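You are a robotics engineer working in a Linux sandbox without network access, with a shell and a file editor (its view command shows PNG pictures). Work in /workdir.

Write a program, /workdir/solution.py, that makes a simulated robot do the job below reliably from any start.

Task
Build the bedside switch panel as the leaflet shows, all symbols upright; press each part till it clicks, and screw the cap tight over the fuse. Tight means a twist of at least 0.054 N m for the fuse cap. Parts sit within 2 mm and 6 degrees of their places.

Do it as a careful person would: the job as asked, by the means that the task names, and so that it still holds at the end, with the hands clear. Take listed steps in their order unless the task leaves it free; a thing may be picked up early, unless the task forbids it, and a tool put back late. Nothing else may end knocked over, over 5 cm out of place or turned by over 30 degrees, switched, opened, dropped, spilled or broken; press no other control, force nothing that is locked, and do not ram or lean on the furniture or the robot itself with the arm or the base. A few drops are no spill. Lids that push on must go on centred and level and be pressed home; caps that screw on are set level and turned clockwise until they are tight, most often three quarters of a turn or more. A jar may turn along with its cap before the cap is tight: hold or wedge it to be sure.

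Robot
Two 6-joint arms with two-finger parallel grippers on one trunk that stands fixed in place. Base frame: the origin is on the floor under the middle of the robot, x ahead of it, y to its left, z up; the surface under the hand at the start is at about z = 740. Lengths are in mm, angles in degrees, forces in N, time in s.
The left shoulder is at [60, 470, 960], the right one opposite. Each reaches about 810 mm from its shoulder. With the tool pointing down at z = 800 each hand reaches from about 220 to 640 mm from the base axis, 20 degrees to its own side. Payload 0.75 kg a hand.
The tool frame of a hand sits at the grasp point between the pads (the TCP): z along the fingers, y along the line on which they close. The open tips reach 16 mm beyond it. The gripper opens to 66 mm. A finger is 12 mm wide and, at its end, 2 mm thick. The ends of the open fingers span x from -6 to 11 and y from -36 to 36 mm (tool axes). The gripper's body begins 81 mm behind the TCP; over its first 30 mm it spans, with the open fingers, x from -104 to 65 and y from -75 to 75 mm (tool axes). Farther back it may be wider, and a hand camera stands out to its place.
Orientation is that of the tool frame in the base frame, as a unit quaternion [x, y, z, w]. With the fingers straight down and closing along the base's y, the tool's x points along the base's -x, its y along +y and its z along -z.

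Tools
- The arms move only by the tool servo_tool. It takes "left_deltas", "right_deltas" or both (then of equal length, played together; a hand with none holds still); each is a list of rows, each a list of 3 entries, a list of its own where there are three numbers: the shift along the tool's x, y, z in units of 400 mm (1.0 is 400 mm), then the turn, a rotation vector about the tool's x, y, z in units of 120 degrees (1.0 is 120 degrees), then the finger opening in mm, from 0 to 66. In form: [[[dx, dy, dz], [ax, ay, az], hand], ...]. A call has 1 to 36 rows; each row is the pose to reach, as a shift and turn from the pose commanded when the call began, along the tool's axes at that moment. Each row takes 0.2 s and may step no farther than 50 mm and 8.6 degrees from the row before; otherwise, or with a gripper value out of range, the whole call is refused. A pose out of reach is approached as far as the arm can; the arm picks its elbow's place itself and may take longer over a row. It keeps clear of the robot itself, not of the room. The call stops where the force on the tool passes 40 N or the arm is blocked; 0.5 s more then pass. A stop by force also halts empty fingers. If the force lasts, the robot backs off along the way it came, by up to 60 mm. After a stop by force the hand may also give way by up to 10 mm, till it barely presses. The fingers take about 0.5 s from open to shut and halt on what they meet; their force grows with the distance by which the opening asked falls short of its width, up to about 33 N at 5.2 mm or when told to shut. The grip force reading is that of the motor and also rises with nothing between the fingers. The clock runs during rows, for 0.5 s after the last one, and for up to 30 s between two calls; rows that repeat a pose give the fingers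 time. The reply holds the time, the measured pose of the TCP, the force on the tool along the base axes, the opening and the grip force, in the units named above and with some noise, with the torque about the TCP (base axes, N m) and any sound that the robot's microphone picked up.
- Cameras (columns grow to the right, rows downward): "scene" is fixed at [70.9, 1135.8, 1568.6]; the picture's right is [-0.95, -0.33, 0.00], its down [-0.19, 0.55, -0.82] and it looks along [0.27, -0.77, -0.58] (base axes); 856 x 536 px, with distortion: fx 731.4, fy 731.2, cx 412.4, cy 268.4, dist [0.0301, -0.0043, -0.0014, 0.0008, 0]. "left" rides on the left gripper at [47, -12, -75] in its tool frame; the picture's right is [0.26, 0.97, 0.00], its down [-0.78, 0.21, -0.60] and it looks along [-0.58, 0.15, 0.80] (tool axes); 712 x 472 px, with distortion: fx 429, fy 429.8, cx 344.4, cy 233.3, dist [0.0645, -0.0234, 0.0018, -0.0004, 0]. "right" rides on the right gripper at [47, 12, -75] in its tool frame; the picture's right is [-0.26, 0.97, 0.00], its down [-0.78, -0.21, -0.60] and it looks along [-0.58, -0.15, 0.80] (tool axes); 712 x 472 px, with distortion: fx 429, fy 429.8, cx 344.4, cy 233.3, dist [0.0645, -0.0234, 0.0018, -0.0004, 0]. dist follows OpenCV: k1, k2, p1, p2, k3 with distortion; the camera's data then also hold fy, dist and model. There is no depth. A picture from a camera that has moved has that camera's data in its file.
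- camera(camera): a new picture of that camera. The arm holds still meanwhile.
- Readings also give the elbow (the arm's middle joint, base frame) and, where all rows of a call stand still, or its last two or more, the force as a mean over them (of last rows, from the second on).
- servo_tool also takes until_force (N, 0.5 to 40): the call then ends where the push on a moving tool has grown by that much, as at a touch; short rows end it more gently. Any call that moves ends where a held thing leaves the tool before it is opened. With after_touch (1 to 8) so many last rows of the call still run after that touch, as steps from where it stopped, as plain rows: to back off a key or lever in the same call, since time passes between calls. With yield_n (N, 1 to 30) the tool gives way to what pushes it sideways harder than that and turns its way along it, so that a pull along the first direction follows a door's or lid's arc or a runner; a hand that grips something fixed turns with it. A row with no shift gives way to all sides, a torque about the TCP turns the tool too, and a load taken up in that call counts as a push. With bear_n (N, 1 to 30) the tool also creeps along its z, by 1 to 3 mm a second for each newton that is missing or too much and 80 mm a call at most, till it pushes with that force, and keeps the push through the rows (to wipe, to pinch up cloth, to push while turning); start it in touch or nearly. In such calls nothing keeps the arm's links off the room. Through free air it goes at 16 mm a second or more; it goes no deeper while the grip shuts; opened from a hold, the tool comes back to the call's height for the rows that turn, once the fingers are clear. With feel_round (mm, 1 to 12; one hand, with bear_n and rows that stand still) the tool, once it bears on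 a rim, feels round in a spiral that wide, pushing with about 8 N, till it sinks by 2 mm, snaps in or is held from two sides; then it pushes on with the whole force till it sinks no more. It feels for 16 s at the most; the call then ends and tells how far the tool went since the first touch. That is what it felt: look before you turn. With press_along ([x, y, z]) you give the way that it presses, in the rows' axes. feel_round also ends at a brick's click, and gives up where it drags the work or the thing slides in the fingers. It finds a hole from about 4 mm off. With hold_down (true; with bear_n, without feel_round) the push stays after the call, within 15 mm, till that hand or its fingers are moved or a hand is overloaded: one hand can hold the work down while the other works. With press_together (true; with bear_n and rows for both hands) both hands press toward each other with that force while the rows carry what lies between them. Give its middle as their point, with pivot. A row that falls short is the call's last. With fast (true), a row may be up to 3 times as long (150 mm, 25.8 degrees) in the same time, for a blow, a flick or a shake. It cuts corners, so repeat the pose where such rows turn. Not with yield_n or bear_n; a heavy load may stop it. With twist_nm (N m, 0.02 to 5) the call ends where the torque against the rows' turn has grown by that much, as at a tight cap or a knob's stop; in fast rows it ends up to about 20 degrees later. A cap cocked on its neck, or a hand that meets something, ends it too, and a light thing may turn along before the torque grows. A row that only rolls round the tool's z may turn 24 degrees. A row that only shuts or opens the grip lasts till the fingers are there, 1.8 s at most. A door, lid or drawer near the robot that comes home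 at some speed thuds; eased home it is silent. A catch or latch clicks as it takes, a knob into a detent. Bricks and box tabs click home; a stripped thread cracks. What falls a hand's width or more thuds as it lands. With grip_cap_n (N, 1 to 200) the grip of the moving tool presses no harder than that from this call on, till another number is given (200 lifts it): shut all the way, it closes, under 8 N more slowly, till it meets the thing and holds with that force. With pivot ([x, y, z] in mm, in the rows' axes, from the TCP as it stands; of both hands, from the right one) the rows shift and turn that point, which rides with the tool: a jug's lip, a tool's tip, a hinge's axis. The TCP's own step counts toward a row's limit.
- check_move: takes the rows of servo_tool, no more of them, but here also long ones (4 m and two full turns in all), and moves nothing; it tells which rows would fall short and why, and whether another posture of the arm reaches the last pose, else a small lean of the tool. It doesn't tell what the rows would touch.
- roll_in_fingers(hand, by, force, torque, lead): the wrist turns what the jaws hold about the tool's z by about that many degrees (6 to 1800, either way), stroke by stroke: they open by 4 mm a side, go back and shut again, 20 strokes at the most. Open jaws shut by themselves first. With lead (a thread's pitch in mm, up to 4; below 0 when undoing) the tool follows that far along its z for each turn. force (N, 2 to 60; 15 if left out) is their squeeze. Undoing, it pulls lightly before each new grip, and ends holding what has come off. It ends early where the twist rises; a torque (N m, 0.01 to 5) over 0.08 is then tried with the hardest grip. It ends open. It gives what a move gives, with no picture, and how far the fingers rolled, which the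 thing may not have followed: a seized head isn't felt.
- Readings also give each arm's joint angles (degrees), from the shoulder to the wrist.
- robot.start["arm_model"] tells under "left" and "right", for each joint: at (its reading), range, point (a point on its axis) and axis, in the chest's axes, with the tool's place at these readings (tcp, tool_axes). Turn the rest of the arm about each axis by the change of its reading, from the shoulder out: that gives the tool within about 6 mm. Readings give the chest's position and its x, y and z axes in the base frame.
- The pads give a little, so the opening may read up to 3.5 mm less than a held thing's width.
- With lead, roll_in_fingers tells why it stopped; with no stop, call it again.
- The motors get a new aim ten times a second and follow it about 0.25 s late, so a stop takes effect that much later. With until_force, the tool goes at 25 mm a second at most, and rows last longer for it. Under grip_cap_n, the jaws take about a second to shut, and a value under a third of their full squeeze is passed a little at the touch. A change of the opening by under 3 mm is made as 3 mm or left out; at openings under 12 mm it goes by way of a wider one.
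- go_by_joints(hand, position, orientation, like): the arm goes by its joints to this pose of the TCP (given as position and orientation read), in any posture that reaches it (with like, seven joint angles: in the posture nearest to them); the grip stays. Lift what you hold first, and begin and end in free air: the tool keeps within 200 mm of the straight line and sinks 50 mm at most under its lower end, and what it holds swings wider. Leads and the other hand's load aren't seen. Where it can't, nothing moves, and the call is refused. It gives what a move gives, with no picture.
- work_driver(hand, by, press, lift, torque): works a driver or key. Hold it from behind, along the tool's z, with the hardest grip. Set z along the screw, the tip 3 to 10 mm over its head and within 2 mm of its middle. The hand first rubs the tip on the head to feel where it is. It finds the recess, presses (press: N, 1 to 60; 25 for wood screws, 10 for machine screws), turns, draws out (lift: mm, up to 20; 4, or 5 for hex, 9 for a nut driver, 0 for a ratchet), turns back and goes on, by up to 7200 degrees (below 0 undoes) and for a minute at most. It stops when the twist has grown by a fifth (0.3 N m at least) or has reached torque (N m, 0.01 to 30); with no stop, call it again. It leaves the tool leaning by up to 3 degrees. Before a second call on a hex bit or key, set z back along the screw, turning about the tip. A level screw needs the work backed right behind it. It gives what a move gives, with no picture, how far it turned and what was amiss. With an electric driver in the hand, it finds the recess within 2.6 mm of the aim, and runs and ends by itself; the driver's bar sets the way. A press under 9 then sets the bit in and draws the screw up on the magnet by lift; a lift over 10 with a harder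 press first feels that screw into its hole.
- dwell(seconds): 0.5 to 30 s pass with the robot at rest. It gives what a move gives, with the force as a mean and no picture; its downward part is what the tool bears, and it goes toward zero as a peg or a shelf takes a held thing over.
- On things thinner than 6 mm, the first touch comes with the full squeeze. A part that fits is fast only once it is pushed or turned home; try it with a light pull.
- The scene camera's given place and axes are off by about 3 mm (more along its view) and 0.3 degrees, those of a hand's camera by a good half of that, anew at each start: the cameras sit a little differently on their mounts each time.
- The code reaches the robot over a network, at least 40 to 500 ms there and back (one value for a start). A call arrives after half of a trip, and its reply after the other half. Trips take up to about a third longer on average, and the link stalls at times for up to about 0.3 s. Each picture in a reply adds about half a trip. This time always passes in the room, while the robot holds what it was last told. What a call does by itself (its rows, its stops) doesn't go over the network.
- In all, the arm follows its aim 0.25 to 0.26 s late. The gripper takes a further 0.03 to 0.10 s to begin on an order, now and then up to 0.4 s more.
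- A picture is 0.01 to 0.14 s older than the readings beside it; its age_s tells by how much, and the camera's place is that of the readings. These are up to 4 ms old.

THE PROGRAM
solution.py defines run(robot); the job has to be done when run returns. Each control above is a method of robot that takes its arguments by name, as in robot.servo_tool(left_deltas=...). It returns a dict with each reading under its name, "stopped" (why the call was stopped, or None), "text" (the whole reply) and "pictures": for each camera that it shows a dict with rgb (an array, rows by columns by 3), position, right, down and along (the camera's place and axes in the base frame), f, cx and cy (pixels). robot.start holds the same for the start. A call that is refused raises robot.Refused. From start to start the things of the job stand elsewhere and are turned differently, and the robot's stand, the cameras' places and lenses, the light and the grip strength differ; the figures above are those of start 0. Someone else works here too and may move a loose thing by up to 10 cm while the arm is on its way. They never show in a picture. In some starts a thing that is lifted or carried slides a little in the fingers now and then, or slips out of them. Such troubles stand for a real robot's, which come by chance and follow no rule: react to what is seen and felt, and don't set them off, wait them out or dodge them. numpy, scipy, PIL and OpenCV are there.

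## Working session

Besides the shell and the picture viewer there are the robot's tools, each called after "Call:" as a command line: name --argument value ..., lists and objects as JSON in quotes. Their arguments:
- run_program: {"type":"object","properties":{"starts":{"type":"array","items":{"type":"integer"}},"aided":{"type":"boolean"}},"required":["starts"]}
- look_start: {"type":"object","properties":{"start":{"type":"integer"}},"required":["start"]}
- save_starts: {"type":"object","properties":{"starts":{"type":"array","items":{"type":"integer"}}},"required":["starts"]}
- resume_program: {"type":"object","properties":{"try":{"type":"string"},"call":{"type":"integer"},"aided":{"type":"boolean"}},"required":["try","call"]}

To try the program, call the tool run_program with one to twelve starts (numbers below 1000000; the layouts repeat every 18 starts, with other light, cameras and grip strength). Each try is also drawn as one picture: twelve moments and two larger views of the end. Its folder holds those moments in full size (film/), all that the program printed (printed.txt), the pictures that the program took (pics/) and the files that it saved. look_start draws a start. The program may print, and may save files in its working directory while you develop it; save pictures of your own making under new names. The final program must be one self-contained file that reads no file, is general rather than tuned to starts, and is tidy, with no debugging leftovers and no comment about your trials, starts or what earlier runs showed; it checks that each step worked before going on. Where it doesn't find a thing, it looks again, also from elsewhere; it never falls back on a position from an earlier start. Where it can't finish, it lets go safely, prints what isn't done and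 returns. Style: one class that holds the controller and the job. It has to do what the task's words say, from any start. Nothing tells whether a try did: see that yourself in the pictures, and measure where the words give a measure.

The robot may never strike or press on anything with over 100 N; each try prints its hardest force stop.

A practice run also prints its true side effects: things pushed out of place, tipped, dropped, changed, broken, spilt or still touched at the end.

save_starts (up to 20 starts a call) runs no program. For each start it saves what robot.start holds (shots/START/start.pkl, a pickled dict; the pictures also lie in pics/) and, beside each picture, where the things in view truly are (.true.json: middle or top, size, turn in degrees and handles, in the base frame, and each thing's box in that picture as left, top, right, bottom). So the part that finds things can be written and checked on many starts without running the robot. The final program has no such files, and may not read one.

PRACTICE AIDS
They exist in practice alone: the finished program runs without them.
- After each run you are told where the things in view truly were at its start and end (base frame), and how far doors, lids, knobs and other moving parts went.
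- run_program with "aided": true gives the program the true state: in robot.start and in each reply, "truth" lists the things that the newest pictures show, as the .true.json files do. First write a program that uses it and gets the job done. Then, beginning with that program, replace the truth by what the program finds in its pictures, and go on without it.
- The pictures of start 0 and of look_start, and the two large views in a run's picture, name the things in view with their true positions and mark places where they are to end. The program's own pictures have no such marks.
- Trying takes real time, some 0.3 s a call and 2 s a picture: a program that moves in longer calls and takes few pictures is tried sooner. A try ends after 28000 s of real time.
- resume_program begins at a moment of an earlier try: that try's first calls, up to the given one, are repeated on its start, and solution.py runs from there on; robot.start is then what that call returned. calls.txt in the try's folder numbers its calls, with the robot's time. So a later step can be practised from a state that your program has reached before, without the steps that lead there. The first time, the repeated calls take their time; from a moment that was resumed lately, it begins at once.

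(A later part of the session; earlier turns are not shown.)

```bash
cd /workdir; cat src/c_optics.py src/d_0init.py src/d_motion.py src/e_look.py src/f_fit.py
```

```text
# ---------------------------------------------------------------- pictures

FINGER = [np.array([(-7, 0.8, 16), (8, 0.8, 16), (-7, 3, 16), (8, 3, 16), (-21, 4, -55), (21, 5, -42), (-21, 20, -55),
                    (21, 26, -42)]),
          np.array([(18.5 + x, y, z - 53.5) for x, z in circle(10.7) for y in (6, 36)])]
# Against the mat: log of red over green, of blue over green, range of log brightness, share that glare may wash out.
TONES = {'mat': (0, 0, -0.7, 0.4, 0), 'dark': (0.16, 0.14, -0.7, 0, 0), 'sooty': (0.16, 0.14, -1.5, 0, 0),
         'black': (0.17, 0.12, -1.8, -0.4, 0), 'slate': (0.13, 0.16, -0.1, 0.4, 0), 'grey': (0.16, 0.14, 0.15, 0.55, 0),
         'steel': (0.17, 0.08, 0, 0.7, 0), 'white': (0.21, 0.05, 0.45, 1.5, 0.7), 'cream': (0.22, 0.02, 0, 1.5, 0.7),
         'gold': (0.48, -0.54, -0.6, 0.2, 0.2),
         'wood': (0.45, -0.29, -0.2, 0.5, 0.2), 'brown': (0.64, -0.27, -1, 0, 0.2), 'red': (1.5, 0, -0.6, 0.4, 0.7),
         'yellow': (0.37, -1.45, 0, 0.8, 0.7), 'green': (-0.78, -0.47, -0.5, 0.2, 0.6), 'blue': (-0.55, 0.62, -0.3, 0.5, 0.6)}
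# How far a fit may shift and turn a shape, along and about x, y and z.
FLAT, NEAR, HELD, FREE = np.array([[20, 20, 0.01, 0.01, 0.01, 20], [4, 4, 2, 0.3, 0.3, 2], [2, 2, 2, 5, 5, 5], [20] * 6])


def project(picture, camera, points):
    image = apply(inv(camera), points) @ picture.lens.T
    return image[..., :2] / np.maximum(image[..., 2:], 1)


def sample(image, pixels):
    pixels = np.float32(np.clip(pixels, -99, 9999))
    return cv2.remap(image, pixels[..., 0], pixels[..., 1], cv2.INTER_LINEAR)


def shows(picture, pixels):
    return sample(picture.mask, pixels[None])[0] > 0.9


def blur(image, sigma):
    return cv2.GaussianBlur(image, (0, 0), sigma)


def given_camera(shot):
    pose = shift(*shot['position'])
    pose[:3, :3] = Rotation.from_matrix(np.transpose([shot['right'], shot['down'], shot['along']])).as_matrix()
    return pose


def tones(rgb):
    """Hue and brightness of each pixel against those of the green mat near it."""
    red, green, blue = np.moveaxis(np.log(blur(rgb, 0.8) + 6), -1, 0)
    tone = np.dstack([red - green, blue - green, (red + green + blue) / 3])
    few = tone[4::8, 4::8]
    greenish = (abs(few[..., 0] + few[..., 1] + 0.32) < 0.13) & (abs(few[..., 0] - few[..., 1] + 0.07) < 0.25)
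    usual = np.median(np.vstack([few[greenish & (few[..., 2] > 3.7)], [(-0.19, -0.12, 4.65)] * 20]), 0)
    weight = np.float32(likeness(few - usual, 'mat'))[..., None]
    near = (blur((few - usual) * weight, 10) / (blur(weight, 10)[..., None] + 0.05))
    return np.float32(tone - usual - cv2.resize(near, tone.shape[1::-1]))


def likeness(tone, colour, shade=0.0):
    """From 0 to 1: how well tones suit a colour; shade allows for darker faces."""
    red, blue, low, high, wash = TONES[colour]
    gap, fade = tone[..., :2] - np.float32([red, blue]), np.float32([0.17 - red, 0.1 - blue])
    if wash:
        gap = (gap - np.clip(gap @ fade / (fade @ fade), 0, wash)[..., None] * fade) / (1 + wash)
    excess = tone[..., 2] - np.clip(tone[..., 2], low - shade, high)
    return np.exp(-200 * (gap[..., 0] ** 2 + gap[..., 1] ** 2) - 35 * excess ** 2)


def square(point, reach):
    return point[0] - reach, point[0] + reach, point[1] - reach, point[1] + reach


# ---------------------------------------------------------------- the work area

AREA = (255, 690, -620, 600)
MAP_X, MAP_Y = np.arange(100, 900, 2.5), np.arange(-800, 800, 2.5)
SURVEY = [(340, 0), (570, 10), (590, 180), (340, 130), (340, 260), (590, 350), (340, 390), (340, 520), (580, 510)]
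PANEL_VIEWS = [(270, -70, -10), (200, -20, 10), (200, 25, -25), (240, 70, -10)]  # distance, turn, lean
FINGER_POINTS = np.array([(x, y, z) for z, xs, ys in ((16, (-6, 0.5, 7), (0, 3)), (6, (-8, 1, 11), (0, 6)),
                                                      (-6, (-11, 2, 15), (0, 9)), (-22, (-14, 2, 19), (0, 14)))
                          for x in xs for y in ys], float)
BODY_POINTS = np.array([(x, y, -81) for x in (-104, -70, -36, 0, 33, 65) for y in (-75, -38, 0, 38, 75)]
                       + [(x, y, -45) for x in (-20, 35) for y in (-56, -30, 30, 56)], float)


def cells(points):
    """Indices of points in a map of the work area."""
    return tuple(np.clip(np.round((points[..., k] - axis[0]) / 2.5).astype(int), 0, len(axis) - 1)
                 for k, axis in enumerate((MAP_X, MAP_Y)))


def stamp(things):
    """Map of the heights of these things."""
    heights = np.zeros((len(MAP_X), len(MAP_Y)), np.float32)
    solids = [apply(thing.pose, solid) for thing in things for _, solid in thing.shape.solids]
    for corners in sorted(solids, key=lambda corners: corners[:, 2].max()):
        cv2.fillConvexPoly(heights, cv2.convexHull(np.int32(cells(corners)[::-1]).T.copy()), corners[:, 2].max() - TABLE)
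    return heights


def spread(heights, reach):
    size = 2 * round(reach / 2.5) + 1
    return cv2.dilate(heights, cv2.getStructuringElement(cv2.MORPH_ELLIPSE, (size, size)))


def lowest(poses, points, heights):
    """How far the lowest of some points that ride on each pose stays above a map."""
    places = apply(poses, points)
    return (places[..., 2] - TABLE - heights[cells(places)]).min(-1)


def finger_points(opening):
    points = FINGER_POINTS + opening / 2 * Y
    return np.vstack([points, points * [1, -1, 1]])


def foot_points(shape):
    """Points all over the box round a shape."""
    return np.array(list(product(*(np.linspace(low, high, int((high - low) / 20) + 2)
                                   for low, high in zip(shape.corners.min(0), shape.corners.max(0))))))


class Setback(Exception):
    """A step that didn't work out."""


class PanelBuilder:
    """Controller and job."""

    def __init__(self, robot):
        self.robot, self.heard, self.random = robot, [], np.random.default_rng(0)
        self.arms = {hand: Record(errors=np.zeros(16), opening=66.0, held=None, parked=False) for hand in SIDE}
        self.note(robot.start)
        for hand, arm in self.arms.items():
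            arm.mount = inv(arm.read) @ given_camera(robot.start['pictures'][hand])
            self.lose_aim(hand)
        self.panel, self.block = new_thing('base'), new_thing('block')
        self.parts = [new_thing(kind, seat) for kind, seat in LEAFLET]
        self.things = [self.panel, self.block, *self.parts]
        self.clutter = stamp([]) + 80  # how high unknown things may stand
        self.mat = stamp([]) > 0  # where things may be put down
        self.lane = stamp([]) > 0  # what has to stay free for the base to pass
        self.sightings = []  # of big parts, on which the arms are calibrated
        self.moored = False
        self.berth = None  # where the panel is to go, till it is there

    def part(self, kind):
        return next(thing for thing in self.things if thing.kind == kind)

    # ------------------------------------------------------------ moving

    def note(self, reply):
        """Takes in the readings of a reply."""
        self.reply = reply
        self.heard += re.findall(r'heard: (.*)', reply['text'])
        for hand, arm in self.arms.items():
            pose = shift(*reply[hand + '_position'])
            pose[:3, :3] = Rotation.from_quat(reply[hand + '_orientation']).as_matrix()
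            arm.read, arm.q = pose, inverse(hand, pose)
            arm.width, arm.force = reply[hand + '_gripper_width'], np.array(reply[hand + '_contact_force'])

    @staticmethod
    def other(hand):
        return 'left' if hand == 'right' else 'right'

    def tool(self, hand):
        arm = self.arms[hand]
        return true_tool(hand, arm.errors, arm.q)

    def angles(self, hand, pose):
        return read_angles(hand, self.arms[hand].errors, pose)

    def send(self, hand, aims, opening=None, **options):
        """Plays aims (poses as the robot reads them) in rows that it accepts. False if it was stopped."""
        arm = self.arms[hand]
        arm.opening = arm.opening if opening is None else float(opening)
        poses = []
        for last, aim in zip([arm.aim] + aims, aims):
            poses += list(line(last, aim, 48, 8.3))
        while poses:
            now, poses = poses[:36], poses[36:]
            steps = to_vector(inv(arm.aim) @ np.array(now))
            rows = [[(step[:3] / 400).tolist(), (step[3:] / 120).tolist(), arm.opening] for step in steps]
            self.note(self.robot.servo_tool(**{hand + '_deltas': rows}, **options))
            arm.aim = now[-1]
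            halted = self.reply['stopped'] or 'out of reach' in self.reply['text']
            if halted:
                self.lose_aim(hand)
            if arm.held and arm.width < 0.6 * arm.hold - 0.5:
                arm.held.pose, arm.held.fallen, arm.held = self.tool(hand) @ inv(arm.grip), True, None
                raise Setback('it slipped out of the fingers')
            if halted:
                return False
        return True

    def lose_aim(self, hand):
        """After a stop the robot's aim is about where the arm stands; the next moves will tell better."""
        arm = self.arms[hand]
        arm.aim, arm.doubt = arm.read, 1.0

    def follow(self, hand, path, opening=None, push=None, **options):
        """Moves through joint angles, leading each joint by its lag and by what it takes to push with some force."""
        arm = self.arms[hand]
        aims, before, q, way = [], arm.q, arm.q, 0
        for goal, force in zip(path, np.broadcast_to(0 if push is None else push, (len(path), 3))):
            sag, band = joint_lag(goal)
            way = np.clip(way + (goal - q) / 0.12, -1, 1)
            aims.append(forward(hand, goal + sag + band * way + JOINT_GIVE * (levers(hand, goal) @ force)))
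            q = goal
        if not self.send(hand, aims, opening, **options):
            return False
        if push is not None:
            arm.doubt = 1.0
        elif abs(arm.force[2]) < 12:
            aim = inverse(hand, arm.aim)
            gap = arm.q - (np.clip(before, aim - sag - band, aim - sag + band) if len(path) == 1 else q)
            arm.aim = forward(hand, aim + (arm.doubt if abs(gap).max() < 1 else 0.9) * gap)
            arm.doubt = max(0.3, arm.doubt * 0.65)
        return True

    def wiggle(self, hand, pose, down, across):
        """Pushes down at a pose while a sideways force goes round twice and dies away."""
        angles, sizes = np.arange(16) * np.pi / 4, across * np.interp(range(16), (0, 2, 10, 15), (0, 1, 1, 0))
        forces = np.c_[sizes * np.cos(angles), sizes * np.sin(angles), np.full(16, -down)]
        return self.follow(hand, [self.angles(hand, pose)] * 16, push=forces)

    def slide(self, hand, pose, opening=None, step=25, **options):
        """Moves the tool straight to a true pose."""
        path = self.angles(hand, line(self.tool(hand), pose, step))
        if np.isnan(path).any():
            raise Setback('that is out of reach')
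        return self.follow(hand, path, opening, **options)

    def travel(self, hand, pose, opening=None, parking=False):
        """Takes the tool to a true pose, over all that stands between, and no higher than need be."""
        arm, start = self.arms[hand], self.tool(hand)
        if not parking and not self.arms[self.other(hand)].parked:
            self.park(self.other(hand))
        arm.parked, heights = parking, self.terrain(arm.held).wide
        points = [BODY_POINTS, finger_points(arm.width), finger_points(arm.opening if opening is None else opening)]
        points = np.vstack(points + ([apply(inv(arm.grip), foot_points(arm.held.shape))] if arm.held else []))
        mid = between(start, pose, 0.5)[:3, 3]
        inward = tool_at(shoulder(hand) + 400 * unit((mid - shoulder(hand)) * [1, 1, 0]) - 60 * Z, 180)
        for via, level in product(([], [inward]), TABLE + np.arange(0, 200, 15)):
            stops = [shift(z=max(0, level - end[2, 3])) @ end for end in [start, *via, pose]]
            way = np.vstack([self.sweep(hand, *pair) for pair in zip(stops, stops[1:])])
            if (self.room(hand, way) > -4).all() and lowest(way, points, heights).min() > 4:
                break
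        else:
            raise Setback('there is no free way')
        path = [line(start, stops[0], 20), way, line(stops[-1], pose, 15)]
        path = [leg for leg, last in zip(path, (start, None, stops[-1])) if last is None or apart(last, leg[-1])[0] > 1]
        if not self.follow(hand, self.angles(hand, np.vstack(path)), opening):
            raise Setback('the arm was stopped on its way')

    def sweep(self, hand, start, goal):
        """Poses from one to another with all joints turning evenly and the height changing evenly."""
        ends, errors = self.angles(hand, np.array([start, goal])), self.arms[hand].errors
        if np.isnan(ends).any():
            return goal[None] * np.nan
        way = forward(hand, np.linspace(*ends, 21))
        distance, angle = apart(way[:-1], way[1:])
        count = int(20 * max(distance.max() / 36, angle.max() / 7.6)) + 2
        way = true_tool(hand, errors, np.linspace(*ends, count))
        way[:, 2, 3] = np.linspace(start[2, 3], goal[2, 3], count)
        return way[1:]

    def park(self, hand):
        """Takes a hand out of the way of the other."""
        self.travel(hand, tool_at([330, SIDE[hand] * 520, 980], 180), 66, parking=True)

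    def settle(self, hand, pose, within=1.0, tries=4, **options):
        """Slides to a pose and corrects till the fingertips are that near it."""
        for _ in range(tries):
            if not self.slide(hand, pose, **options):
                return False
            miss = (self.tool(hand) - pose) @ [0, 0, TIP, 1]
            if norm(miss[:3] * [1, 1, 0.7]) < within:
                break
        return True

    def fingers(self, hand, opening, **options):
        """Sets the fingers and waits for them."""
        self.send(hand, [self.arms[hand].aim] * 3, opening, **options)
        return self.arms[hand].width

    # ------------------------------------------------------------ pictures

    def camera(self, picture):
        """True pose of the camera that took a picture."""
        if picture.hand not in self.arms:
            return picture.given
        arm = self.arms[picture.hand]
        return true_tool(picture.hand, arm.errors, picture.q) @ arm.mount @ from_vector(arm.errors[10:])

    def snap(self, hand):
        return self.develop(hand, self.robot.camera(camera=hand)['pictures'][hand])

    def develop(self, hand, shot):
        """A picture freed of distortion, with a mask of what the fingers leave to be seen."""
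        lens = np.array([[shot['f'], 0, shot['cx']], [0, shot['fy'], shot['cy']], [0, 0, 1]])
        rgb = cv2.undistort(np.float32(shot['rgb']) + 1, lens, np.array(shot['dist']))
        tone = tones(rgb)
        picture = Record(hand=hand, lens=lens, rgb=blur(rgb, 0.6), tone=tone, given=given_camera(shot))
        picture.likes = cache(lambda colour: cv2.dilate(likeness(tone, colour), np.ones((3, 3))))
        picture.mask = cv2.erode(np.float32(rgb[..., 0] > 0.99), np.ones((9, 9)), borderValue=0)
        if hand in self.arms:
            arm = self.arms[hand]
            picture.q = inverse(hand, picture.given @ inv(arm.mount))
            for solid, side in product(FINGER, (-1, 1)):
                corners = project(picture, arm.mount @ from_vector(arm.errors[10:]),
                                  (solid + arm.width / 2 * Y) * [1, side, 1])
                cv2.fillConvexPoly(picture.mask, cv2.convexHull(np.int32(corners)), 0)
            if not arm.held:
                picture.mask = cv2.erode(picture.mask, np.ones((21, 21)))
        return picture

    def look(self, hand, point, distance, bearing=None, lean=-10):
        """A picture of a point from about this distance, bearing and lean; None if the arm can't take one."""
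        arm = self.arms[hand]
        bearings, leans = (grid.ravel() for grid in np.meshgrid(np.arange(0, 360, 15), np.arange(-30, 31, 10)))
        sight = apply(arm.mount, np.array([0, -0.25, 0.97]) * distance)[0]
        poses = tool_at(point, bearings, leans) @ shift(*(TIP * Z - sight))
        cost = self.effort(hand, poses, 66, self.terrain(), 20) + abs(leans - lean) / 30
        cost += abs(self.angles(hand, poses) - arm.q).sum(-1) / 300 if bearing is None \
            else abs(wrap(bearings - bearing)) / 40
        if not np.isfinite(cost).any():
            return None
        self.travel(hand, poses[np.nanargmin(cost)], 66)
        return self.snap(hand)

    def survey(self, hand, skew=0):
        """Pictures of a hand's half of the table."""
        side = SIDE[hand]
        pictures = [self.look(hand, [x, side * y, TABLE], 340, 180 + side * (skew - (470 - y) / 12)) for x, y in SURVEY]
        return [picture for picture in pictures if picture]

    def views(self, hand, point, distance, turns):
        """Pictures of a point from several sides, given as turns from the way that the arm comes, and leans."""
        way = shoulder(hand) - point
        pictures = [self.look(hand, point, distance, np.degrees(np.arctan2(way[1], way[0])) + angle, lean)
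                    for angle, lean in turns]
        return [picture for picture in pictures if picture]

    # ------------------------------------------------------------ fitting shapes to edges

    def seen_edges(self, picture, camera, thing, pose, others=()):
        """Indices of the edge points of a thing that nothing known hides from the camera."""
        shape = thing.shape
        ways = unit((inv(pose) @ camera)[:3, 3] - shape.points)
        facing = np.einsum('nfk,nk->nf', shape.faces, ways) > 0.03
        rounded = (shape.faces[:, 0] * shape.faces[:, 1]).sum(-1) > 0.6
        index = np.nonzero((~rounded | (facing[:, 0] != facing[:, 1]))
                           & shows(picture, project(picture, camera, apply(pose, shape.points))))[0]
        for planes, place in [(shape.planes, pose)] + [(other.shape.planes, other.pose) for other in others]:
            move = inv(place) @ pose
            hits = cast(planes, apply(move, shape.points[index]), ways[index] @ move[:3, :3].T, 0.15)
            index = index[np.isinf(hits).all(1)]
        return index

    def match_edges(self, picture, camera, shape, pose, index, reach):
        """For edge points: how a small move of the thing shifts each across its edge, how far off the picture has
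        that edge (pixels), and how distinct it is there."""
        points = apply(pose, shape.points[index])
        at = project(picture, camera, points)
        along = unit(project(picture, camera, points + 0.1 * shape.along[index] @ pose[:3, :3].T) - at)
        across = along @ [[0, 1], [-1, 0]]
        rates = np.stack([((project(picture, camera, points + 0.01 * axis) - at) * across).sum(-1) / 0.01
                          for axis in (X, Y, Z)], -1)
        rates = np.c_[rates, np.radians(np.cross(points - pose[:3, 3], rates))]
        steps = np.arange(-int(2.5 * reach) - 3, int(2.5 * reach) + 3.1, 0.5)
        profile = sum(sample(picture.rgb, at[:, None] + steps[:, None] * across[:, None] + k * along[:, None])
                      for k in (-2, 0, 2)) / 3
        slope = norm(profile[:, 2:] - profile[:, :-2], axis=-1)
        low, peak, high, steps = slope[:, :-2], slope[:, 1:-1], slope[:, 2:], steps[2:-2]
        merit = (peak > low) * (peak >= high) * peak / (peak + 8) * np.exp(-0.3 * (steps / reach) ** 2)
        best = np.arange(len(at)), merit.argmax(1)
        low, peak, high = low[best], peak[best], high[best]
        offset = steps[best[1]] + np.clip(0.25 * (low - high) / np.minimum(low - 2 * peak + high, -1e-6), -1, 1)
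        return rates, offset, (merit[best] > 0) * peak ** 2 / (peak ** 2 + 36)

    def fit(self, thing, pictures, freedom=FLAT, pose=None, others=(), reach=5.0):
        """Shifts and turns a thing's shape onto its edges in pictures. freedom: the spread allowed along and about
        x, y and z. Gives the pose, the share of edges met, their number and the fit's stiffness."""
        pose = start = thing.pose if pose is None else pose
        cameras, stiff = [self.camera(picture) for picture in pictures], np.diag(1 / np.square(freedom))
        for count, reach in enumerate(np.geomspace(reach, 1, 9)):
            if count in (0, 5):
                seen = [self.seen_edges(p, c, thing, pose, others) for p, c in zip(pictures, cameras)]
            parts = [self.match_edges(p, c, thing.shape, pose, index, reach)
                     for p, c, index in zip(pictures, cameras, seen) if len(index)]
            if not parts:
                return Record(pose=start, share=0.0, count=0, stiff=stiff)
            rates, offset, weight = (np.concatenate(part) for part in zip(*parts))
            gone = np.r_[pose[:3, 3] - start[:3, 3], to_vector(pose @ inv(start))[3:]]
            step = np.zeros(6)
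            for _ in range(4):
                pull = rates.T * weight / (1 + ((offset - rates @ step) / (0.6 * reach)) ** 2) / (2 * reach ** 2)
                step = np.linalg.solve(pull @ rates + stiff, pull @ offset - stiff @ gone)
            pose = shift(*pose[:3, 3]) @ from_vector(step) @ shift(*-pose[:3, 3]) @ pose
        return Record(pose=pose, share=(weight * (abs(offset) < 1.2)).mean(), count=len(weight), stiff=pull @ rates)
```

```bash
cd /workdir; cat src/g_calibrate.py src/h_search.py src/i_map.py src/j_plan.py
```

```text
    # ------------------------------------------------------------ calibration

    def sight(self, picture, thing, pose):
        """How a big part lies before a camera, if its edges show that well."""
        fit = self.fit(thing, [picture], FREE, pose, reach=7)
        fit = self.fit(thing, [picture], FREE, fit.pose, reach=2.5)
        if fit.share < 0.5 or fit.count < 0.2 * len(thing.shape.points):
            return []
        spread = 4 * inv(fit.stiff + 1e-3 * np.eye(6)) + np.diag([0.3] * 3 + [0.07] * 3) ** 2
        return [Record(hand=picture.hand, q=picture.q, thing=thing, seen=inv(self.camera(picture)) @ fit.pose,
                       weight=inv(np.linalg.cholesky(spread)))]

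    def calibrate(self, sightings):
        """Sets the arms' errors and the big parts' places so that the sightings agree. Gives each one's misfit."""
        things = list({id(sighting.thing): sighting.thing for sighting in sightings}.values())

        def misfits(values):
            for arm, errors in zip(self.arms.values(), values[:32].reshape(2, 16)):
                arm.errors = errors * ERROR_SPREAD
            for thing, (x, y, yaw) in zip(things, values[32:].reshape(-1, 3)):
                thing.pose = shift(x, y, TABLE) @ turn('z', yaw)
            seen = np.array([self.camera(s) @ s.seen for s in sightings])
            held = np.array([s.thing.pose for s in sightings])
            gaps = np.c_[(seen - held)[:, :3, 3], to_vector(seen @ inv(held))[:, 3:]]
            gaps = np.einsum('nij,nj->ni', [s.weight for s in sightings], gaps)
            sizes = norm(gaps, axis=1, keepdims=True) + 1e-6
            return np.r_[(gaps * np.sqrt(np.log1p((sizes / limit) ** 2)) * limit / sizes).ravel(), values[:32]]

        values = np.concatenate([arm.errors / ERROR_SPREAD for arm in self.arms.values()]
                                + [[*thing.pose[:2, 3], heading(thing.pose)] for thing in things])
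        for limit in (30, 4):
            values = least_squares(misfits, values, method='lm', ftol=1e-3).x
        return norm(misfits(values)[:-32].reshape(-1, 6), axis=1)

    def calibrate_by(self, pictures, things, rough=False):
        """Calibrates on the big parts in these pictures; rough if the cameras may still be degrees off.
        Gives the sightings that agree and their share."""
        sightings = []
        for picture, thing in product(pictures, things):
            if len(self.seen_edges(picture, self.camera(picture), thing, thing.pose)) > 0.2 * len(thing.shape.points):
                poses = [thing.pose]
                if rough:
                    yaws = heading(thing.pose) + np.arange(-9, 10, 3)
                    poses = [pose for _, pose in self.search(thing, [picture], square(centre(thing), 50), yaws=yaws)]
                sightings += self.sight(picture, thing, poses[0]) if poses else []
        if not sightings:
            raise Setback('the big parts are not to be seen')
        misfits = self.calibrate(sightings + self.sightings)
        good = [sighting for sighting, misfit in zip(sightings, misfits) if misfit < 4]
        return good, len(good) / len(sightings)

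    def keep(self, sightings):
        """Keeps sightings for later calibrations, each tied to its part as that lies now."""
        places = {id(sighting.thing): Record(pose=sighting.thing.pose) for sighting in sightings}
        for sighting in sightings:
            sighting.thing = places[id(sighting.thing)]
        self.sightings += sightings

    # ------------------------------------------------------------ finding things by their colours

    def flatten(self, picture, image, xs, ys, height):
        """An image that belongs to a picture, as it falls on a level grid."""
        grid = np.array([[0, xs[1] - xs[0], xs[0]], [ys[1] - ys[0], 0, ys[0]], [0, 0, TABLE + height], [0, 0, 1]])
        return cv2.warpPerspective(image, picture.lens @ inv(self.camera(picture))[:3] @ grid, (len(ys), len(xs)),
                                   flags=cv2.INTER_LINEAR | cv2.WARP_INVERSE_MAP)

    def covered(self, picture, things):
        """Mask of the pixels that these things cover."""
        mask, camera = np.zeros_like(picture.mask), self.camera(picture)
        for thing in things:
            corners = apply(thing.pose, thing.shape.corners)
            if apply(inv(camera), corners)[:, 2].min() > 10:
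                cv2.fillConvexPoly(mask, cv2.convexHull(np.int32(project(picture, camera, corners))), 1)
        return mask

    def search(self, thing, pictures, region, others=(), odd=False, yaws=None):
        """Likely poses of a part in a region (x from, x to, y from, y to) as (score, pose), best first."""
        kind, shape = thing.kind, thing.shape
        step = np.clip(shape.radius / 10, 1.2, 4)
        half = int((shape.radius + 10) / step)
        span = np.arange(-half, half + 1) * step
        xs, ys = (np.arange(low + span[0], high - span[0], step) for low, high in (region[:2], region[2:]))
        pictures = [p for p in pictures if self.flatten(p, p.mask, xs[::4], ys[::4], 0).any()]
        masks = [p.mask * (1 - self.covered(p, [o for o in others if o.kind not in FLOORS])) for p in pictures]
        floors = [self.covered(p, [o for o in others if o.kind in FLOORS]) for p in pictures]

        @cache
        def layer(colour, height):
            total, seen = np.full((2, len(xs), len(ys)), 0.01, np.float32) * np.float32([0.3, 1])[:, None, None]
            for picture, mask, floor in zip(pictures, masks, floors):
                likes = picture.likes(colour)
                if colour == 'mat' and floor.any():
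                    likes = np.maximum(likes, floor * np.max([picture.likes(c) for c in ('gold', 'wood', 'slate')], 0))
                total += self.flatten(picture, mask * likes, xs, ys, height)
                seen += self.flatten(picture, mask, xs, ys, height)
            return total / seen

        def share(group, angle):
            spin = cv2.getRotationMatrix2D((half, half), float(angle), 1)
            return sum(cv2.filter2D(image, -1, cv2.warpAffine(np.float32(spots), spin, spots.shape))
                       for spots, image in group)[half:-half, half:-half]

        found = []
        for rest, lift in product(rests(thing, odd), (0, 10) if kind in ROUND or odd and kind in MODULES else (0,)):
            heights, solids = top_view(shape, rest, span, span)
            colours, levels = np.array([colour for colour, _ in shape.solids])[solids], np.round(heights / 5) * 5 + lift
            ring = abs(ndimage.distance_transform_edt(heights < 0) * step - 6) < 3.5
            groups = [[(ring / ring.sum(), np.maximum(layer('mat', lift), layer('mat', levels.max())))]]
            for colour in set(colours[heights > 0]):
                own = (colours == colour) & (heights > 0)
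                spots = [own & (levels == level) for level in set(levels[own])]
                spots = [spot for spot in spots if spot.sum() > 0.15 * own.sum()]
                groups.append([(spot / np.sum(spots), layer(colour, levels[spot][0])) for spot in spots])
            angles = np.arange(0, 360, 4 if shape.radius > 50 else 10) if yaws is None else yaws
            angles = angles[:1] if kind in ROUND and rest[2, 2] > 0.99 else angles
            scores = np.array([np.prod([share(group, angle) + 0.15 for group in groups], 0) for angle in angles])
            best = scores.max(0) ** (1 / len(groups)) - 0.15
            for i, j in zip(*np.nonzero((best > 0.33) & (best == ndimage.maximum_filter(best, half)))):
                place = shift(xs[half + i], ys[half + j], TABLE + lift) @ turn('z', angles[scores[:, i, j].argmax()])
                trial = Record(shape=shape, pose=place @ rest)
                borne = not lift or any(other.kind in FLOORS and inside(place[:3, 3], other, 5) for other in others)
                if borne and not any(overlap(trial, other) for other in others if other.shape.radius > shape.radius / 2):
                    found.append((best[i, j], trial.pose))
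        return sorted(found, key=lambda item: -item[0])

    def others(self, thing, pose=None):
        """The other loose things whose places are known; with a pose, only those near it."""
        return [other for other in self.things if other is not thing and other.pose is not None and not other.fitted
                and (thing is not self.block or other.kind != 'fuse')
                and (pose is None or norm(centre(other) - pose[:3, 3]) < 40 + thing.shape.radius + other.shape.radius)]

    def fit_near(self, thing, pictures, pose):
        """Fits a lying thing near a pose; a big one, whose parallel edges can mislead, from several beginnings."""
        others = self.others(thing, pose)
        best = self.fit(thing, pictures, FLAT, pose, others, reach=6)
        for x, y, yaw in sorted(product((0, -9, 9), (0, -9, 9), (0, -6, 6)), key=norm)[1:]:
            if best.share > 0.8 or thing.shape.radius < 50 or len(pictures) > 3:
                break
            fit = self.fit(thing, pictures, FLAT, pose @ shift(x, y) @ turn('z', yaw), others, reach=7)
            best = max(best, fit, key=lambda fit: fit.share * min(fit.count, 100))
        return best

    def find(self, thing, pictures, region, odd=False):
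        """Gives a thing the pose that colours and edges speak for most. False if none is good enough."""
        if thing.kind == 'fuse' and not thing.fallen:
            return self.find(self.block, pictures, np.add(region, (-50, 50, -50, 50))) and self.find_fuse(pictures)
        trials = []
        for score, pose in self.search(thing, pictures, region, self.others(thing), odd)[:12]:
            if trials and max(merit for merit, _ in trials) > score + 1.7:
                break
            fit = self.fit_near(thing, pictures, pose)
            if fit.count > 10 and fit.share > 0.45:
                trials.append((score + 2 * fit.share, fit.pose))
        if trials:
            thing.pose, thing.known = max(trials, key=lambda trial: trial[0])[1], False
        return bool(trials)

    def find_fuse(self, pictures):
        """Tells at which end of its block the fuse stands."""
        fuse = self.part('fuse')
        fit = max((self.fit(fuse, pictures, FLAT * [0.03, 0.03, 1, 1, 1, 0.001], self.block.pose @ shift(0, y, 4),
                            [self.block], reach=3) for y in (-44, 44)), key=lambda fit: fit.share * (fit.count > 10))
        if fit.share > 0.22:
            fuse.pose = fit.pose
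        return fit.share > 0.22

    def read_face(self, thing, picture):
        """Tells by its marks which part a thing is and which way round it lies, if the picture shows that."""
        camera, readings = self.camera(picture), []
        alike = next(group for group in (NARROW, WIDE, [thing.kind]) if thing.kind in group)
        flips = [shift(*thing.shape.middle) @ turn('y', angle) @ shift(*-thing.shape.middle) for angle in (0, 180)] \
            if thing.kind in ROUND else turn('z', np.arange(0, 360, 90 if thing.kind in WIDE else 180))
        for twin, pose in product([part for part in self.parts if part.kind in alike and not part.fitted],
                                  thing.pose @ np.array(flips)):
            way, size, places = MARKS[twin.kind]
            places, outward = np.array(places), -1 if thing.kind in ROUND else 1
            disc = prism([*circle(0.45 * size), *circle(0.85 * size)], 0)
            face = prism([*circle(5.5), *circle(7.5)], 0) if thing.kind in ROUND \
                else box(np.linspace(-7, 7, 5), np.linspace(-18, 18, 13), places[:1, 2])
            pixels = [project(picture, camera, apply(pose, points)) for points in (face, np.vstack(places[:, None] + disc))]
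            if outward * unit(camera[:3, 3] - pose[:3, 3]) @ pose[:3, 2] > 0.3 and shows(picture, pixels[1]).all():
                plain = np.median(sample(picture.tone, pixels[0][None])[0, shows(picture, pixels[0])], 0)
                stand_out = (sample(picture.tone, pixels[1][None])[0].mean(0) - plain) @ way
                colour = twin.shape.solids[-1][0]
                suits = likeness(np.r_[plain[:2] * [1, 1], TONES[colour][3]], colour) > 0.03
                readings.append((stand_out * suits + 1e-6 * (twin is thing), twin, pose))
        if not readings:
            return
        value, twin, pose = max(readings, key=lambda reading: reading[0])
        if thing.kind in ROUND:
            thing.pose, thing.known = pose if value > 0.2 else pose @ flips[1], True
        elif len(readings) > 1 and value > max(0.05, 2 * max(v for v, t, p in readings if t.kind == twin.kind
                                                            and not np.allclose(p, pose))):
            thing.pose, thing.known, thing.checked = twin.pose, twin.known, twin.checked
            twin.pose, twin.known, twin.checked = pose, True, True

    # ------------------------------------------------------------ free room and reach

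    def carve(self, pictures):
        """Lowers the bound on the height of unknown things wherever a picture sees past it to the table."""
        known = self.others(None)
        for picture in pictures:
            mat = np.maximum(picture.likes('mat') > 0.3, cv2.dilate(self.covered(picture, known), np.ones((9, 9))))
            mat = cv2.morphologyEx(np.float32(mat), cv2.MORPH_CLOSE, np.ones((5, 5))) * picture.mask
            table = cv2.morphologyEx(np.maximum(mat, picture.likes('white') > 0.2), cv2.MORPH_CLOSE, np.ones((15, 15)))
            self.mat |= self.flatten(picture, mat, MAP_X, MAP_Y, 0) > 0.5
            for height in range(0, 80, 8):
                free = self.flatten(picture, mat, MAP_X, MAP_Y, height) > 0.5
                free |= (self.flatten(picture, table * picture.mask, MAP_X, MAP_Y, height) > 0.5) & (MAP_Y > 250)
                self.clutter[free] = np.minimum(self.clutter[free], height)
        self.clutter[:(self.mat.mean(1) > 0.3).argmax() + 4] = 0  # the table ends where the mat does

    def terrain(self, without=None):
        """Maps of how high things stand: as they are, and spread by a finger's and by a hand's margin."""
        leaflet = np.float32(np.clip(2.5 * (MAP_X - 750), 0, 300))[:, None]
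        heights = np.maximum(np.maximum(self.clutter, leaflet), stamp(self.others(without)))
        return Record(heights=heights, near=spread(heights, 5), wide=spread(heights, 20))

    def room(self, hand, poses):
        """By how many degrees the joints stay within their range at these poses; below zero where they can't."""
        q = self.angles(hand, poses)
        room = np.nan_to_num(np.minimum(q - JOINT_RANGE[0], JOINT_RANGE[1] - q).min(-1), nan=-99)
        ends = apply(poses, np.array([[0, 0, 0], [0, 0, -WRIST], [-104, 0, -96]])) - shoulder(hand)
        return np.where((norm(ends[..., :2], axis=-1) > [205, 185, 130]).all(-1), room, -99)

    def effort(self, hand, poses, openings=None, terrain=None, margin=0.0):
        """How awkward each tool pose is for an arm: inf if it is out of reach or, given a terrain, blocked."""
        lean = np.degrees(np.arccos(np.clip(-poses[..., 2, 2], -1, 1)))
        cost = np.where(lean < 50, (lean / 70) ** 2, np.inf)
        if terrain:
            for opening in np.unique(openings):
                some = np.isfinite(cost) & (openings == opening)
                body = lowest(poses[some], BODY_POINTS, terrain.wide) - margin
                tight, near = (lowest(poses[some], finger_points(opening), heights) - margin
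                               for heights in (terrain.heights, terrain.near))
                cost[some] += np.where((body > 6) & (tight > 1), np.exp(-body.clip(0) / 12) + 0.6 * (near < 1), np.inf)
        some = np.isfinite(cost)
        room = np.minimum(self.room(hand, poses[some]), self.room(hand, shift(z=50) @ poses[some]) + 3)
        cost[some] += np.where(room > 2, 1.5 * np.exp(-room.clip(0) / 9), np.inf)
        return cost

    # ------------------------------------------------------------ planning

    def seats(self, thing, panel):
        """The poses in which a part sits right on the panel."""
        spins = {'cover': (0, 180)}.get(thing.kind, range(0, 360, 15) if thing.kind in ROUND else (0,))
        return panel[..., None, :, :] @ thing.seat @ turn('z', np.array(spins))

    def fitting_efforts(self, thing, ways, panel):
        """The effort of fitting a part, for each hand and grip."""
        poses = self.seats(thing, panel)[..., None, :, :] @ ways.poses[ways.fits]
        efforts = np.full((2, *panel.shape[:-2], len(ways.fits)), np.inf)
        efforts[..., ways.fits] = [2 * self.effort(hand, poses).min(-2) for hand in SIDE]
        return efforts

    def grip_efforts(self, thing, ways, poses, terrain):
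        """The effort of taking or leaving a thing at each pose, for each hand and grip."""
        tools = poses[:, None] @ ways.poses
        level = abs(tools[..., 2, 1]) < 0.2
        openings = np.broadcast_to(np.minimum(ways.widths + 15, 66), level.shape)
        efforts = np.full((2, *level.shape), np.inf)
        efforts[:, level] = [1 + self.effort(hand, tools[level], openings[level], terrain) for hand in SIDE]
        return efforts + norm(ways.poses[:, :2, 3], axis=-1) / 60 * (thing.kind in PLATES)

    def places(self, thing, terrain):
        """Poses in which a thing can be put down on the mat, and what speaks against each."""
        blocked = (terrain.heights > 0) | ~self.mat | self.lane
        gaps = ndimage.distance_transform_edt(~blocked) * 2.5
        spots = np.array(list(product(np.arange(280, 660, 15), np.arange(-590, 600, 15), [TABLE])))
        spots = spots[gaps[cells(spots)] > np.ptp(thing.shape.corners, axis=0)[:2].min() / 2 + 12]
        goal = (self.panel.pose if self.berth is None else self.berth)[:3, 3]
        detour = (norm(spots - centre(thing), axis=1) + 0.5 * norm(spots - goal, axis=1)) / 600
        detour += 0.6 * np.exp(-(gaps[cells(spots)] - thing.shape.radius).clip(0) / 15)
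        chosen = []
        for index in np.argsort(detour):
            if len(chosen) < 50 and all(norm(spots[index] - spots[k]) > 14 + len(chosen) for k in chosen):
                chosen.append(index)
        tilts = [0] + {'knob': [-90, 90], 'cap': [-90, 90]}.get(thing.kind, [-86, 86] * (thing.kind in MODULES))
        turns = np.array([turn('z', yaw) @ resting(thing.shape, turn('y', tilt))
                          for yaw in range(0, 360, 20) for tilt in tilts])
        poses = (shift(*spots[chosen].T)[:, None] @ turns).reshape(-1, 4, 4)
        free = gaps[cells(apply(poses, foot_points(thing.shape)))].min(-1) > 10
        rolls = (abs(poses[:, 2, 2]) < 0.5) * (1.0 if thing.kind in ROUND else 0.1)
        return poses[free], (np.repeat(detour[chosen], len(turns)) + rolls)[free]

    def plan(self, thing, aside=False):
        """The next grip on a part, and where to put it down with it (None: it can be fitted with that grip)."""
        ways, terrain = grips(thing.kind), self.terrain(thing)
        if thing.kind in ROUND:
            thing.pose = thing.pose @ turn('z', np.degrees(np.arctan2(thing.pose[2, 1], thing.pose[2, 0])))
        taking = self.grip_efforts(thing, ways, thing.pose[None], terrain)[:, 0]
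        holding = self.fitting_efforts(thing, ways, self.panel.pose if self.berth is None else self.berth)
        total, spot = taking + holding, None
        if aside or total.min() > 3.2:
            poses, drawback = self.places(thing, terrain)
            efforts = self.grip_efforts(thing, ways, poses, terrain)
            for _ in range(3):
                onward = efforts + (drawback + (efforts + holding[:, None]).min((0, 2)).clip(max=30))[:, None]
                holding = np.minimum(holding, onward.min(1, initial=np.inf))
            if len(poses) and (aside or (taking + onward.min(1)).min() < total.min()):
                total, spot = taking + onward.min(1), poses[onward.argmin(1)]
        if not np.isfinite(total.min()) or aside and spot is None:
            raise Setback('there is no way to take it')
        side, way = np.unravel_index(total.argmin(), total.shape)
        return Record(hand=list(SIDE)[side], grip=ways.poses[way], width=ways.widths[way],
                      spot=None if spot is None else spot[side, way])

    def crossings(self, poses, blocked):
        """How many points round the foot of the base lie on the blocked part of a map, at each pose."""
        foot = self.panel.shape.points[self.panel.shape.points[:, 2] < 1] * [1.08, 1.1, 1]
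        return blocked[cells(apply(poses, foot))].sum(-1)

    def berth_efforts(self, berths):
        """The effort of fitting all parts with the base at each of these poses."""
        cost = np.zeros(len(berths))
        for thing in [thing for thing in self.parts if not thing.fitted]:
            ways = grips(thing.kind)
            ways.fits &= thing.kind not in ROUND or abs(ways.poses[:, 1, 1] - 1) < 1e-6
            efforts = self.fitting_efforts(thing, ways, berths).min(-1)
            right = int(thing.kind == 'fuse' or thing.pose is not None and thing.pose[1, 3] < 0)
            cost += np.minimum(efforts[right], efforts[1 - right] + (30 if thing.kind in ('fuse', *PLATES) else 2.5))
        return cost

    def choose_berth(self):
        """A place for the base at which both arms reach all seats, with little in the way."""
        turned = wrap(-90 - heading(self.panel.pose)) * np.array([0, 0.5, 1])
        berths = np.array([shift(x, y, TABLE) @ turn('z', heading(self.panel.pose) + angle)
                           for x, y, angle in product(range(350, 460, 15), range(-60, 140, 15), turned)])
        distance, angle = apart(self.panel.pose, berths)
        cost = self.berth_efforts(berths) + distance / 150 + angle / 40
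        fixed = (self.clutter > 8) | ~self.mat | (stamp([t for t in self.others(None) if t.kind in FLOORS]) > 0)
        small = np.array([centre(thing) for thing in self.others(None) if thing.kind in SMALL])
        for index in np.nonzero(np.isfinite(cost))[0]:
            way = np.array([between(self.panel.pose, berths[index], share) for share in np.linspace(0.2, 1, 5)])
            swept = (abs(apply(inv(way), small.reshape(-1, 3))[..., :2]) < (140, 118)).all(-1).any(0)
            cost[index] += 0.7 * (self.crossings(way, fixed).sum() + swept.sum())
        return berths[cost.argmin()]
```

```bash
cd /workdir; cat off.py show.py aimv.py sm.py lg.sh
```

```text
"offline helpers"
import sys,pickle,time,glob,json
import numpy as np
W='/workdir/'
def build(extra=''):
    fs=sorted(glob.glob(W+'src/*.py')); out=''
    for f in fs:
        t=open(f).read()
        if t.startswith('    #') and 'class PanelBuilder' not in out: out+='\nclass PanelBuilder:\n'
        out+=t
    return out
exec(compile(build(),'built','exec'))
open(W+'v/built.py','w').write(build())
np.set_printoptions(suppress=True,linewidth=200,precision=2)
from mont import mont
NAME={'switch panel base':'base','grid frame':'frame','cover plate':'cover','fuse block':'block','light switch':'light','lamp switch':'lamp','cooling switch':'cooling','privacy switch':'privacy','housekeeping switch':'housekeeping','charger module':'charger','socket module':'socket','fuse holder':'holder','fan regulator':'regulator','regulator knob':'knob','fuse cap':'cap','fuse':'fuse'}
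def pose_of(t):
    k=NAME[t['name']]; c=SHAPES[k].corners
    R=turn('z',t['yaw'])@turn('y',-t['tilt'])
    return shift(*t['centre'])@R@shift(z=-t['size'][2]/2) if t['tilt']>10 else shift(*t['centre'][:2],t['foot_top_z'][0])@R
def true_things(i):
    import truth as T
    ts=T.truth(i%18)
    for f in glob.glob(W+'runs/011_start%d/log.pkl'%(i%18)):
        for e in pickle.load(open(f,'rb')):
            for t in e['truth']:
                if not any(o['name']==t['name'] and norm(np.subtract(o['centre'],t['centre']))<15 for o in ts): ts.append(t)
    return [Record(kind=NAME[t['name']],pose=pose_of(t),t=t) for t in ts if t['name'] in NAME]
def draw(J,p,things,cam=None,s=1):
    cam=J.camera(p) if cam is None else cam
    im=cv2.resize(np.clip(p.rgb[...,::-1],0,255).astype(np.uint8),None,fx=s,fy=s,interpolation=cv2.INTER_CUBIC).copy()
    for t in things:
        i=J.seen_edges(p,cam,t,t.pose,[])
        for u in project(p,cam,apply(t.pose,t.shape.points[i])): cv2.circle(im,tuple(np.round(((u+.5)*s-.5)*16).astype(int)),10,(255,0,255),-1,cv2.LINE_AA,4)
    c,_=cv2.findContours(cv2.resize(p.mask,None,fx=s,fy=s).astype(np.uint8),cv2.RETR_LIST,cv2.CHAIN_APPROX_SIMPLE); cv2.drawContours(im,c,-1,(0,255,255))
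    return im
def survey(i,run='011'):
    start=pickle.load(open(W+f'shots/{i}/start.pkl','rb')); J=PanelBuilder(Record(start=start)); ps=[]
    for e in pickle.load(open(W+f'runs/{run}_start{i}/log.pkl','rb')):
        J.note(e['r']); ps.append(J.develop(e['h'],dict(e['pic'],rgb=cv2.imread(W+f'runs/{run}_start{i}/'+e['file'])[...,::-1])))
    return J,ps,start
COL={'mat':(60,110,60),'dark':(90,40,90),'black':(40,40,40),'slate':(200,140,110),'grey':(170,170,170),'steel':(200,200,120),'white':(255,255,255),'gold':(0,140,200),'wood':(130,180,230),'brown':(30,60,130),'red':(0,0,255),'yellow':(0,255,255),'green':(0,255,0),'blue':(255,0,0)}
def classes(p):
    L=np.array([likeness(p.tone,c) for c in COL]); k=L.argmax(0); m=L.max(0)[...,None]
    return np.uint8((np.array(list(COL.values()))[k]*m+(1-m)*[255,0,255])*p.mask[...,None])

def loadck(path):
    J=PanelBuilder.__new__(PanelBuilder); vars(J).update(pickle.load(open(W+'runs/'+path,'rb'))); return J
def loadpic(run,n,J=None,own=True):
    """picture n of a run; with own, J's arms/things are set as at that time"""
    e=pickle.load(open(W+f'runs/{run}/d/{n:04d}.pkl','rb'))
    if J is None: J=PanelBuilder.__new__(PanelBuilder); own=True
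    if own:
        J.things=[Record(shape=SHAPES[t.kind],**vars(t)) for t in e['things']]; J.panel,J.block,*J.parts=J.things
        J.arms=e['arms']
        for a in J.arms.values(): a.held=J.things[a.held] if isinstance(a.held,int) and not isinstance(a.held,bool) else None
    else: J.arms[e['hand']].width=e['arms'][e['hand']].width
    p=J.develop(e['hand'],dict(e['shot'],rgb=cv2.imread(W+f'runs/{run}/d/{n:04d}.png')[...,::-1])); p.n=n; p.truth=e['truth']
    return J,p
def picnums(run): return sorted(int(f[-8:-4]) for f in glob.glob(W+f'runs/{run}/d/*.png'))
def rebuild(J):
    """panel shape with the fitted parts"""
    for t in J.parts:
        if t.fitted: J.join(t,t.seat)
    for h,a in J.arms.items():
        if a.held is not None: a.held.pose=J.tool(h)@inv(a.grip)
def drawfit(J,p,t,pose,others=(),s=2,im=None,col=(255,0,255)):
    cam=J.camera(p)
    if im is None: im=cv2.resize(np.clip(p.rgb[...,::-1],0,255).astype(np.uint8),None,fx=s,fy=s,interpolation=cv2.INTER_CUBIC).copy()
    i=J.seen_edges(p,cam,t,pose,others)
    for u in project(p,cam,apply(pose,t.shape.points[i])): cv2.circle(im,tuple(np.round(((u+.5)*s-.5)*16).astype(int)),20,col,-1,cv2.LINE_AA,4)
    return im
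def mapim(J,without=None):
    T=J.terrain(without); h=T.heights; im=cv2.applyColorMap(np.uint8(np.clip(h*3,0,255)),cv2.COLORMAP_JET); im[h==0]=(60,60,60); im[(h==0)&J.mat]=(60,110,60)
    im=im[:270,60:-60][::-1,::-1]; return cv2.resize(im,None,fx=2,fy=2,interpolation=cv2.INTER_NEAREST)
"show.py run n1 n2 ...: pictures with believed outlines -> v/m.png"
from off import *
run=sys.argv[1]; fs=[]
for n in sys.argv[2:]:
    raw=n.endswith('r'); n=int(n.rstrip('r'))
    J,p=loadpic(run,n)
    for a_h,a in J.arms.items():
        if a.held is not None: a.held.pose=J.tool(a_h)@inv(a.grip)
    for t in J.parts:
        if t.fitted: t.pose=J.panel.pose@t.seat
    im=draw(J,p,[] if raw else [t for t in J.things if t.pose is not None]); fs.append('v/%d.png'%n); cv2.imwrite(fs[-1],im)
import subprocess; subprocess.run(['python3','mont.py','v/m.png',str(min(len(fs),3 if len(fs)!=4 else 2)),'712' if len(fs) in(1,2,4) else '600']+fs)
"aimv.py run n [scale]: held + panel fits"
from off import *
J,p=loadpic(sys.argv[1],int(sys.argv[2])); rebuild(J); S=int(sys.argv[3]) if len(sys.argv)>3 else 2
h=J.arms[p.hand].held
f=J.fit(h,[p],HELD,reach=7); h.pose=f.pose; print(f.share)
im=drawfit(J,p,h,h.pose,[],s=S,col=(255,255,0))
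f=J.fit(J.panel,[p],NEAR,others=[h],reach=7); print(f.share,f.count,to_vector(inv(f.pose@h.seat)@h.pose))
im=drawfit(J,p,J.panel,f.pose,[h],s=S,im=im,col=(0,255,0))
cv2.imwrite('v/m.png',im[:400*S,60*S:620*S])
for t in p.truth or []:
    if t['foot_top_z'][1]>790: print(t['name'],t['centre'],t['yaw'],t['tilt'])
"sm.py run...: one-line story of each run"
import sys,re,glob
for pat in sys.argv[1:]:
  for d in sorted(glob.glob('/workdir/runs/'+pat+'*')):
    out=[]; last=None; L=open(d+'/log.txt').read().split('\n'); takes=0; F=0
    for i,l in enumerate(L):
        m=re.match(r'#(\d+) +(.*)',l)
        if not m: continue
        n,t=m.groups()
        if t.startswith('==== take'): out.append('+')
        elif t.startswith('===='): out.append(' %s@%s'%(t.split()[1][:5],n))
        elif t.startswith('heard'):
            f=re.search(r'F \[\S+ \S+ (\S+)\] w (\S+)',L[i+1]); out.append('(%s%s)'%(t[7:].replace('snap',''),'%.0f%s'%(float(f[1]),'p'*(float(f[2])<1)) if f else ''))
        elif t.startswith('STOPPED'): out.append('[STOP@%s]'%n)
        elif t.startswith('!!'): out.append('[!%s@%s]'%(t.split('Setback:')[-1].strip()[:28],n))
        elif t.startswith('CRASH'): out.append('[CRASH@%s]'%n)
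        elif t.startswith('observe') and ' False ' in t: out.append('[gone %s@%s]'%(t.split()[1][:5],n))
        elif t.startswith('drag'): pass
    print(d.split('/')[-1]+':',''.join(out),re.findall(r'real \d+ sim \d+',L[-2])[:1])
#!/bin/bash
# lg.sh run [from] [to] [pattern]
awk -F'[# ]' -v a=${2:-0} -v b=${3:-99999} '!/^#/ || ($2>=a && $2<=b)' runs/$1/log.txt | grep -v "  find" | grep -E "${4:-.}" | cut -c1-${W:-150}
```

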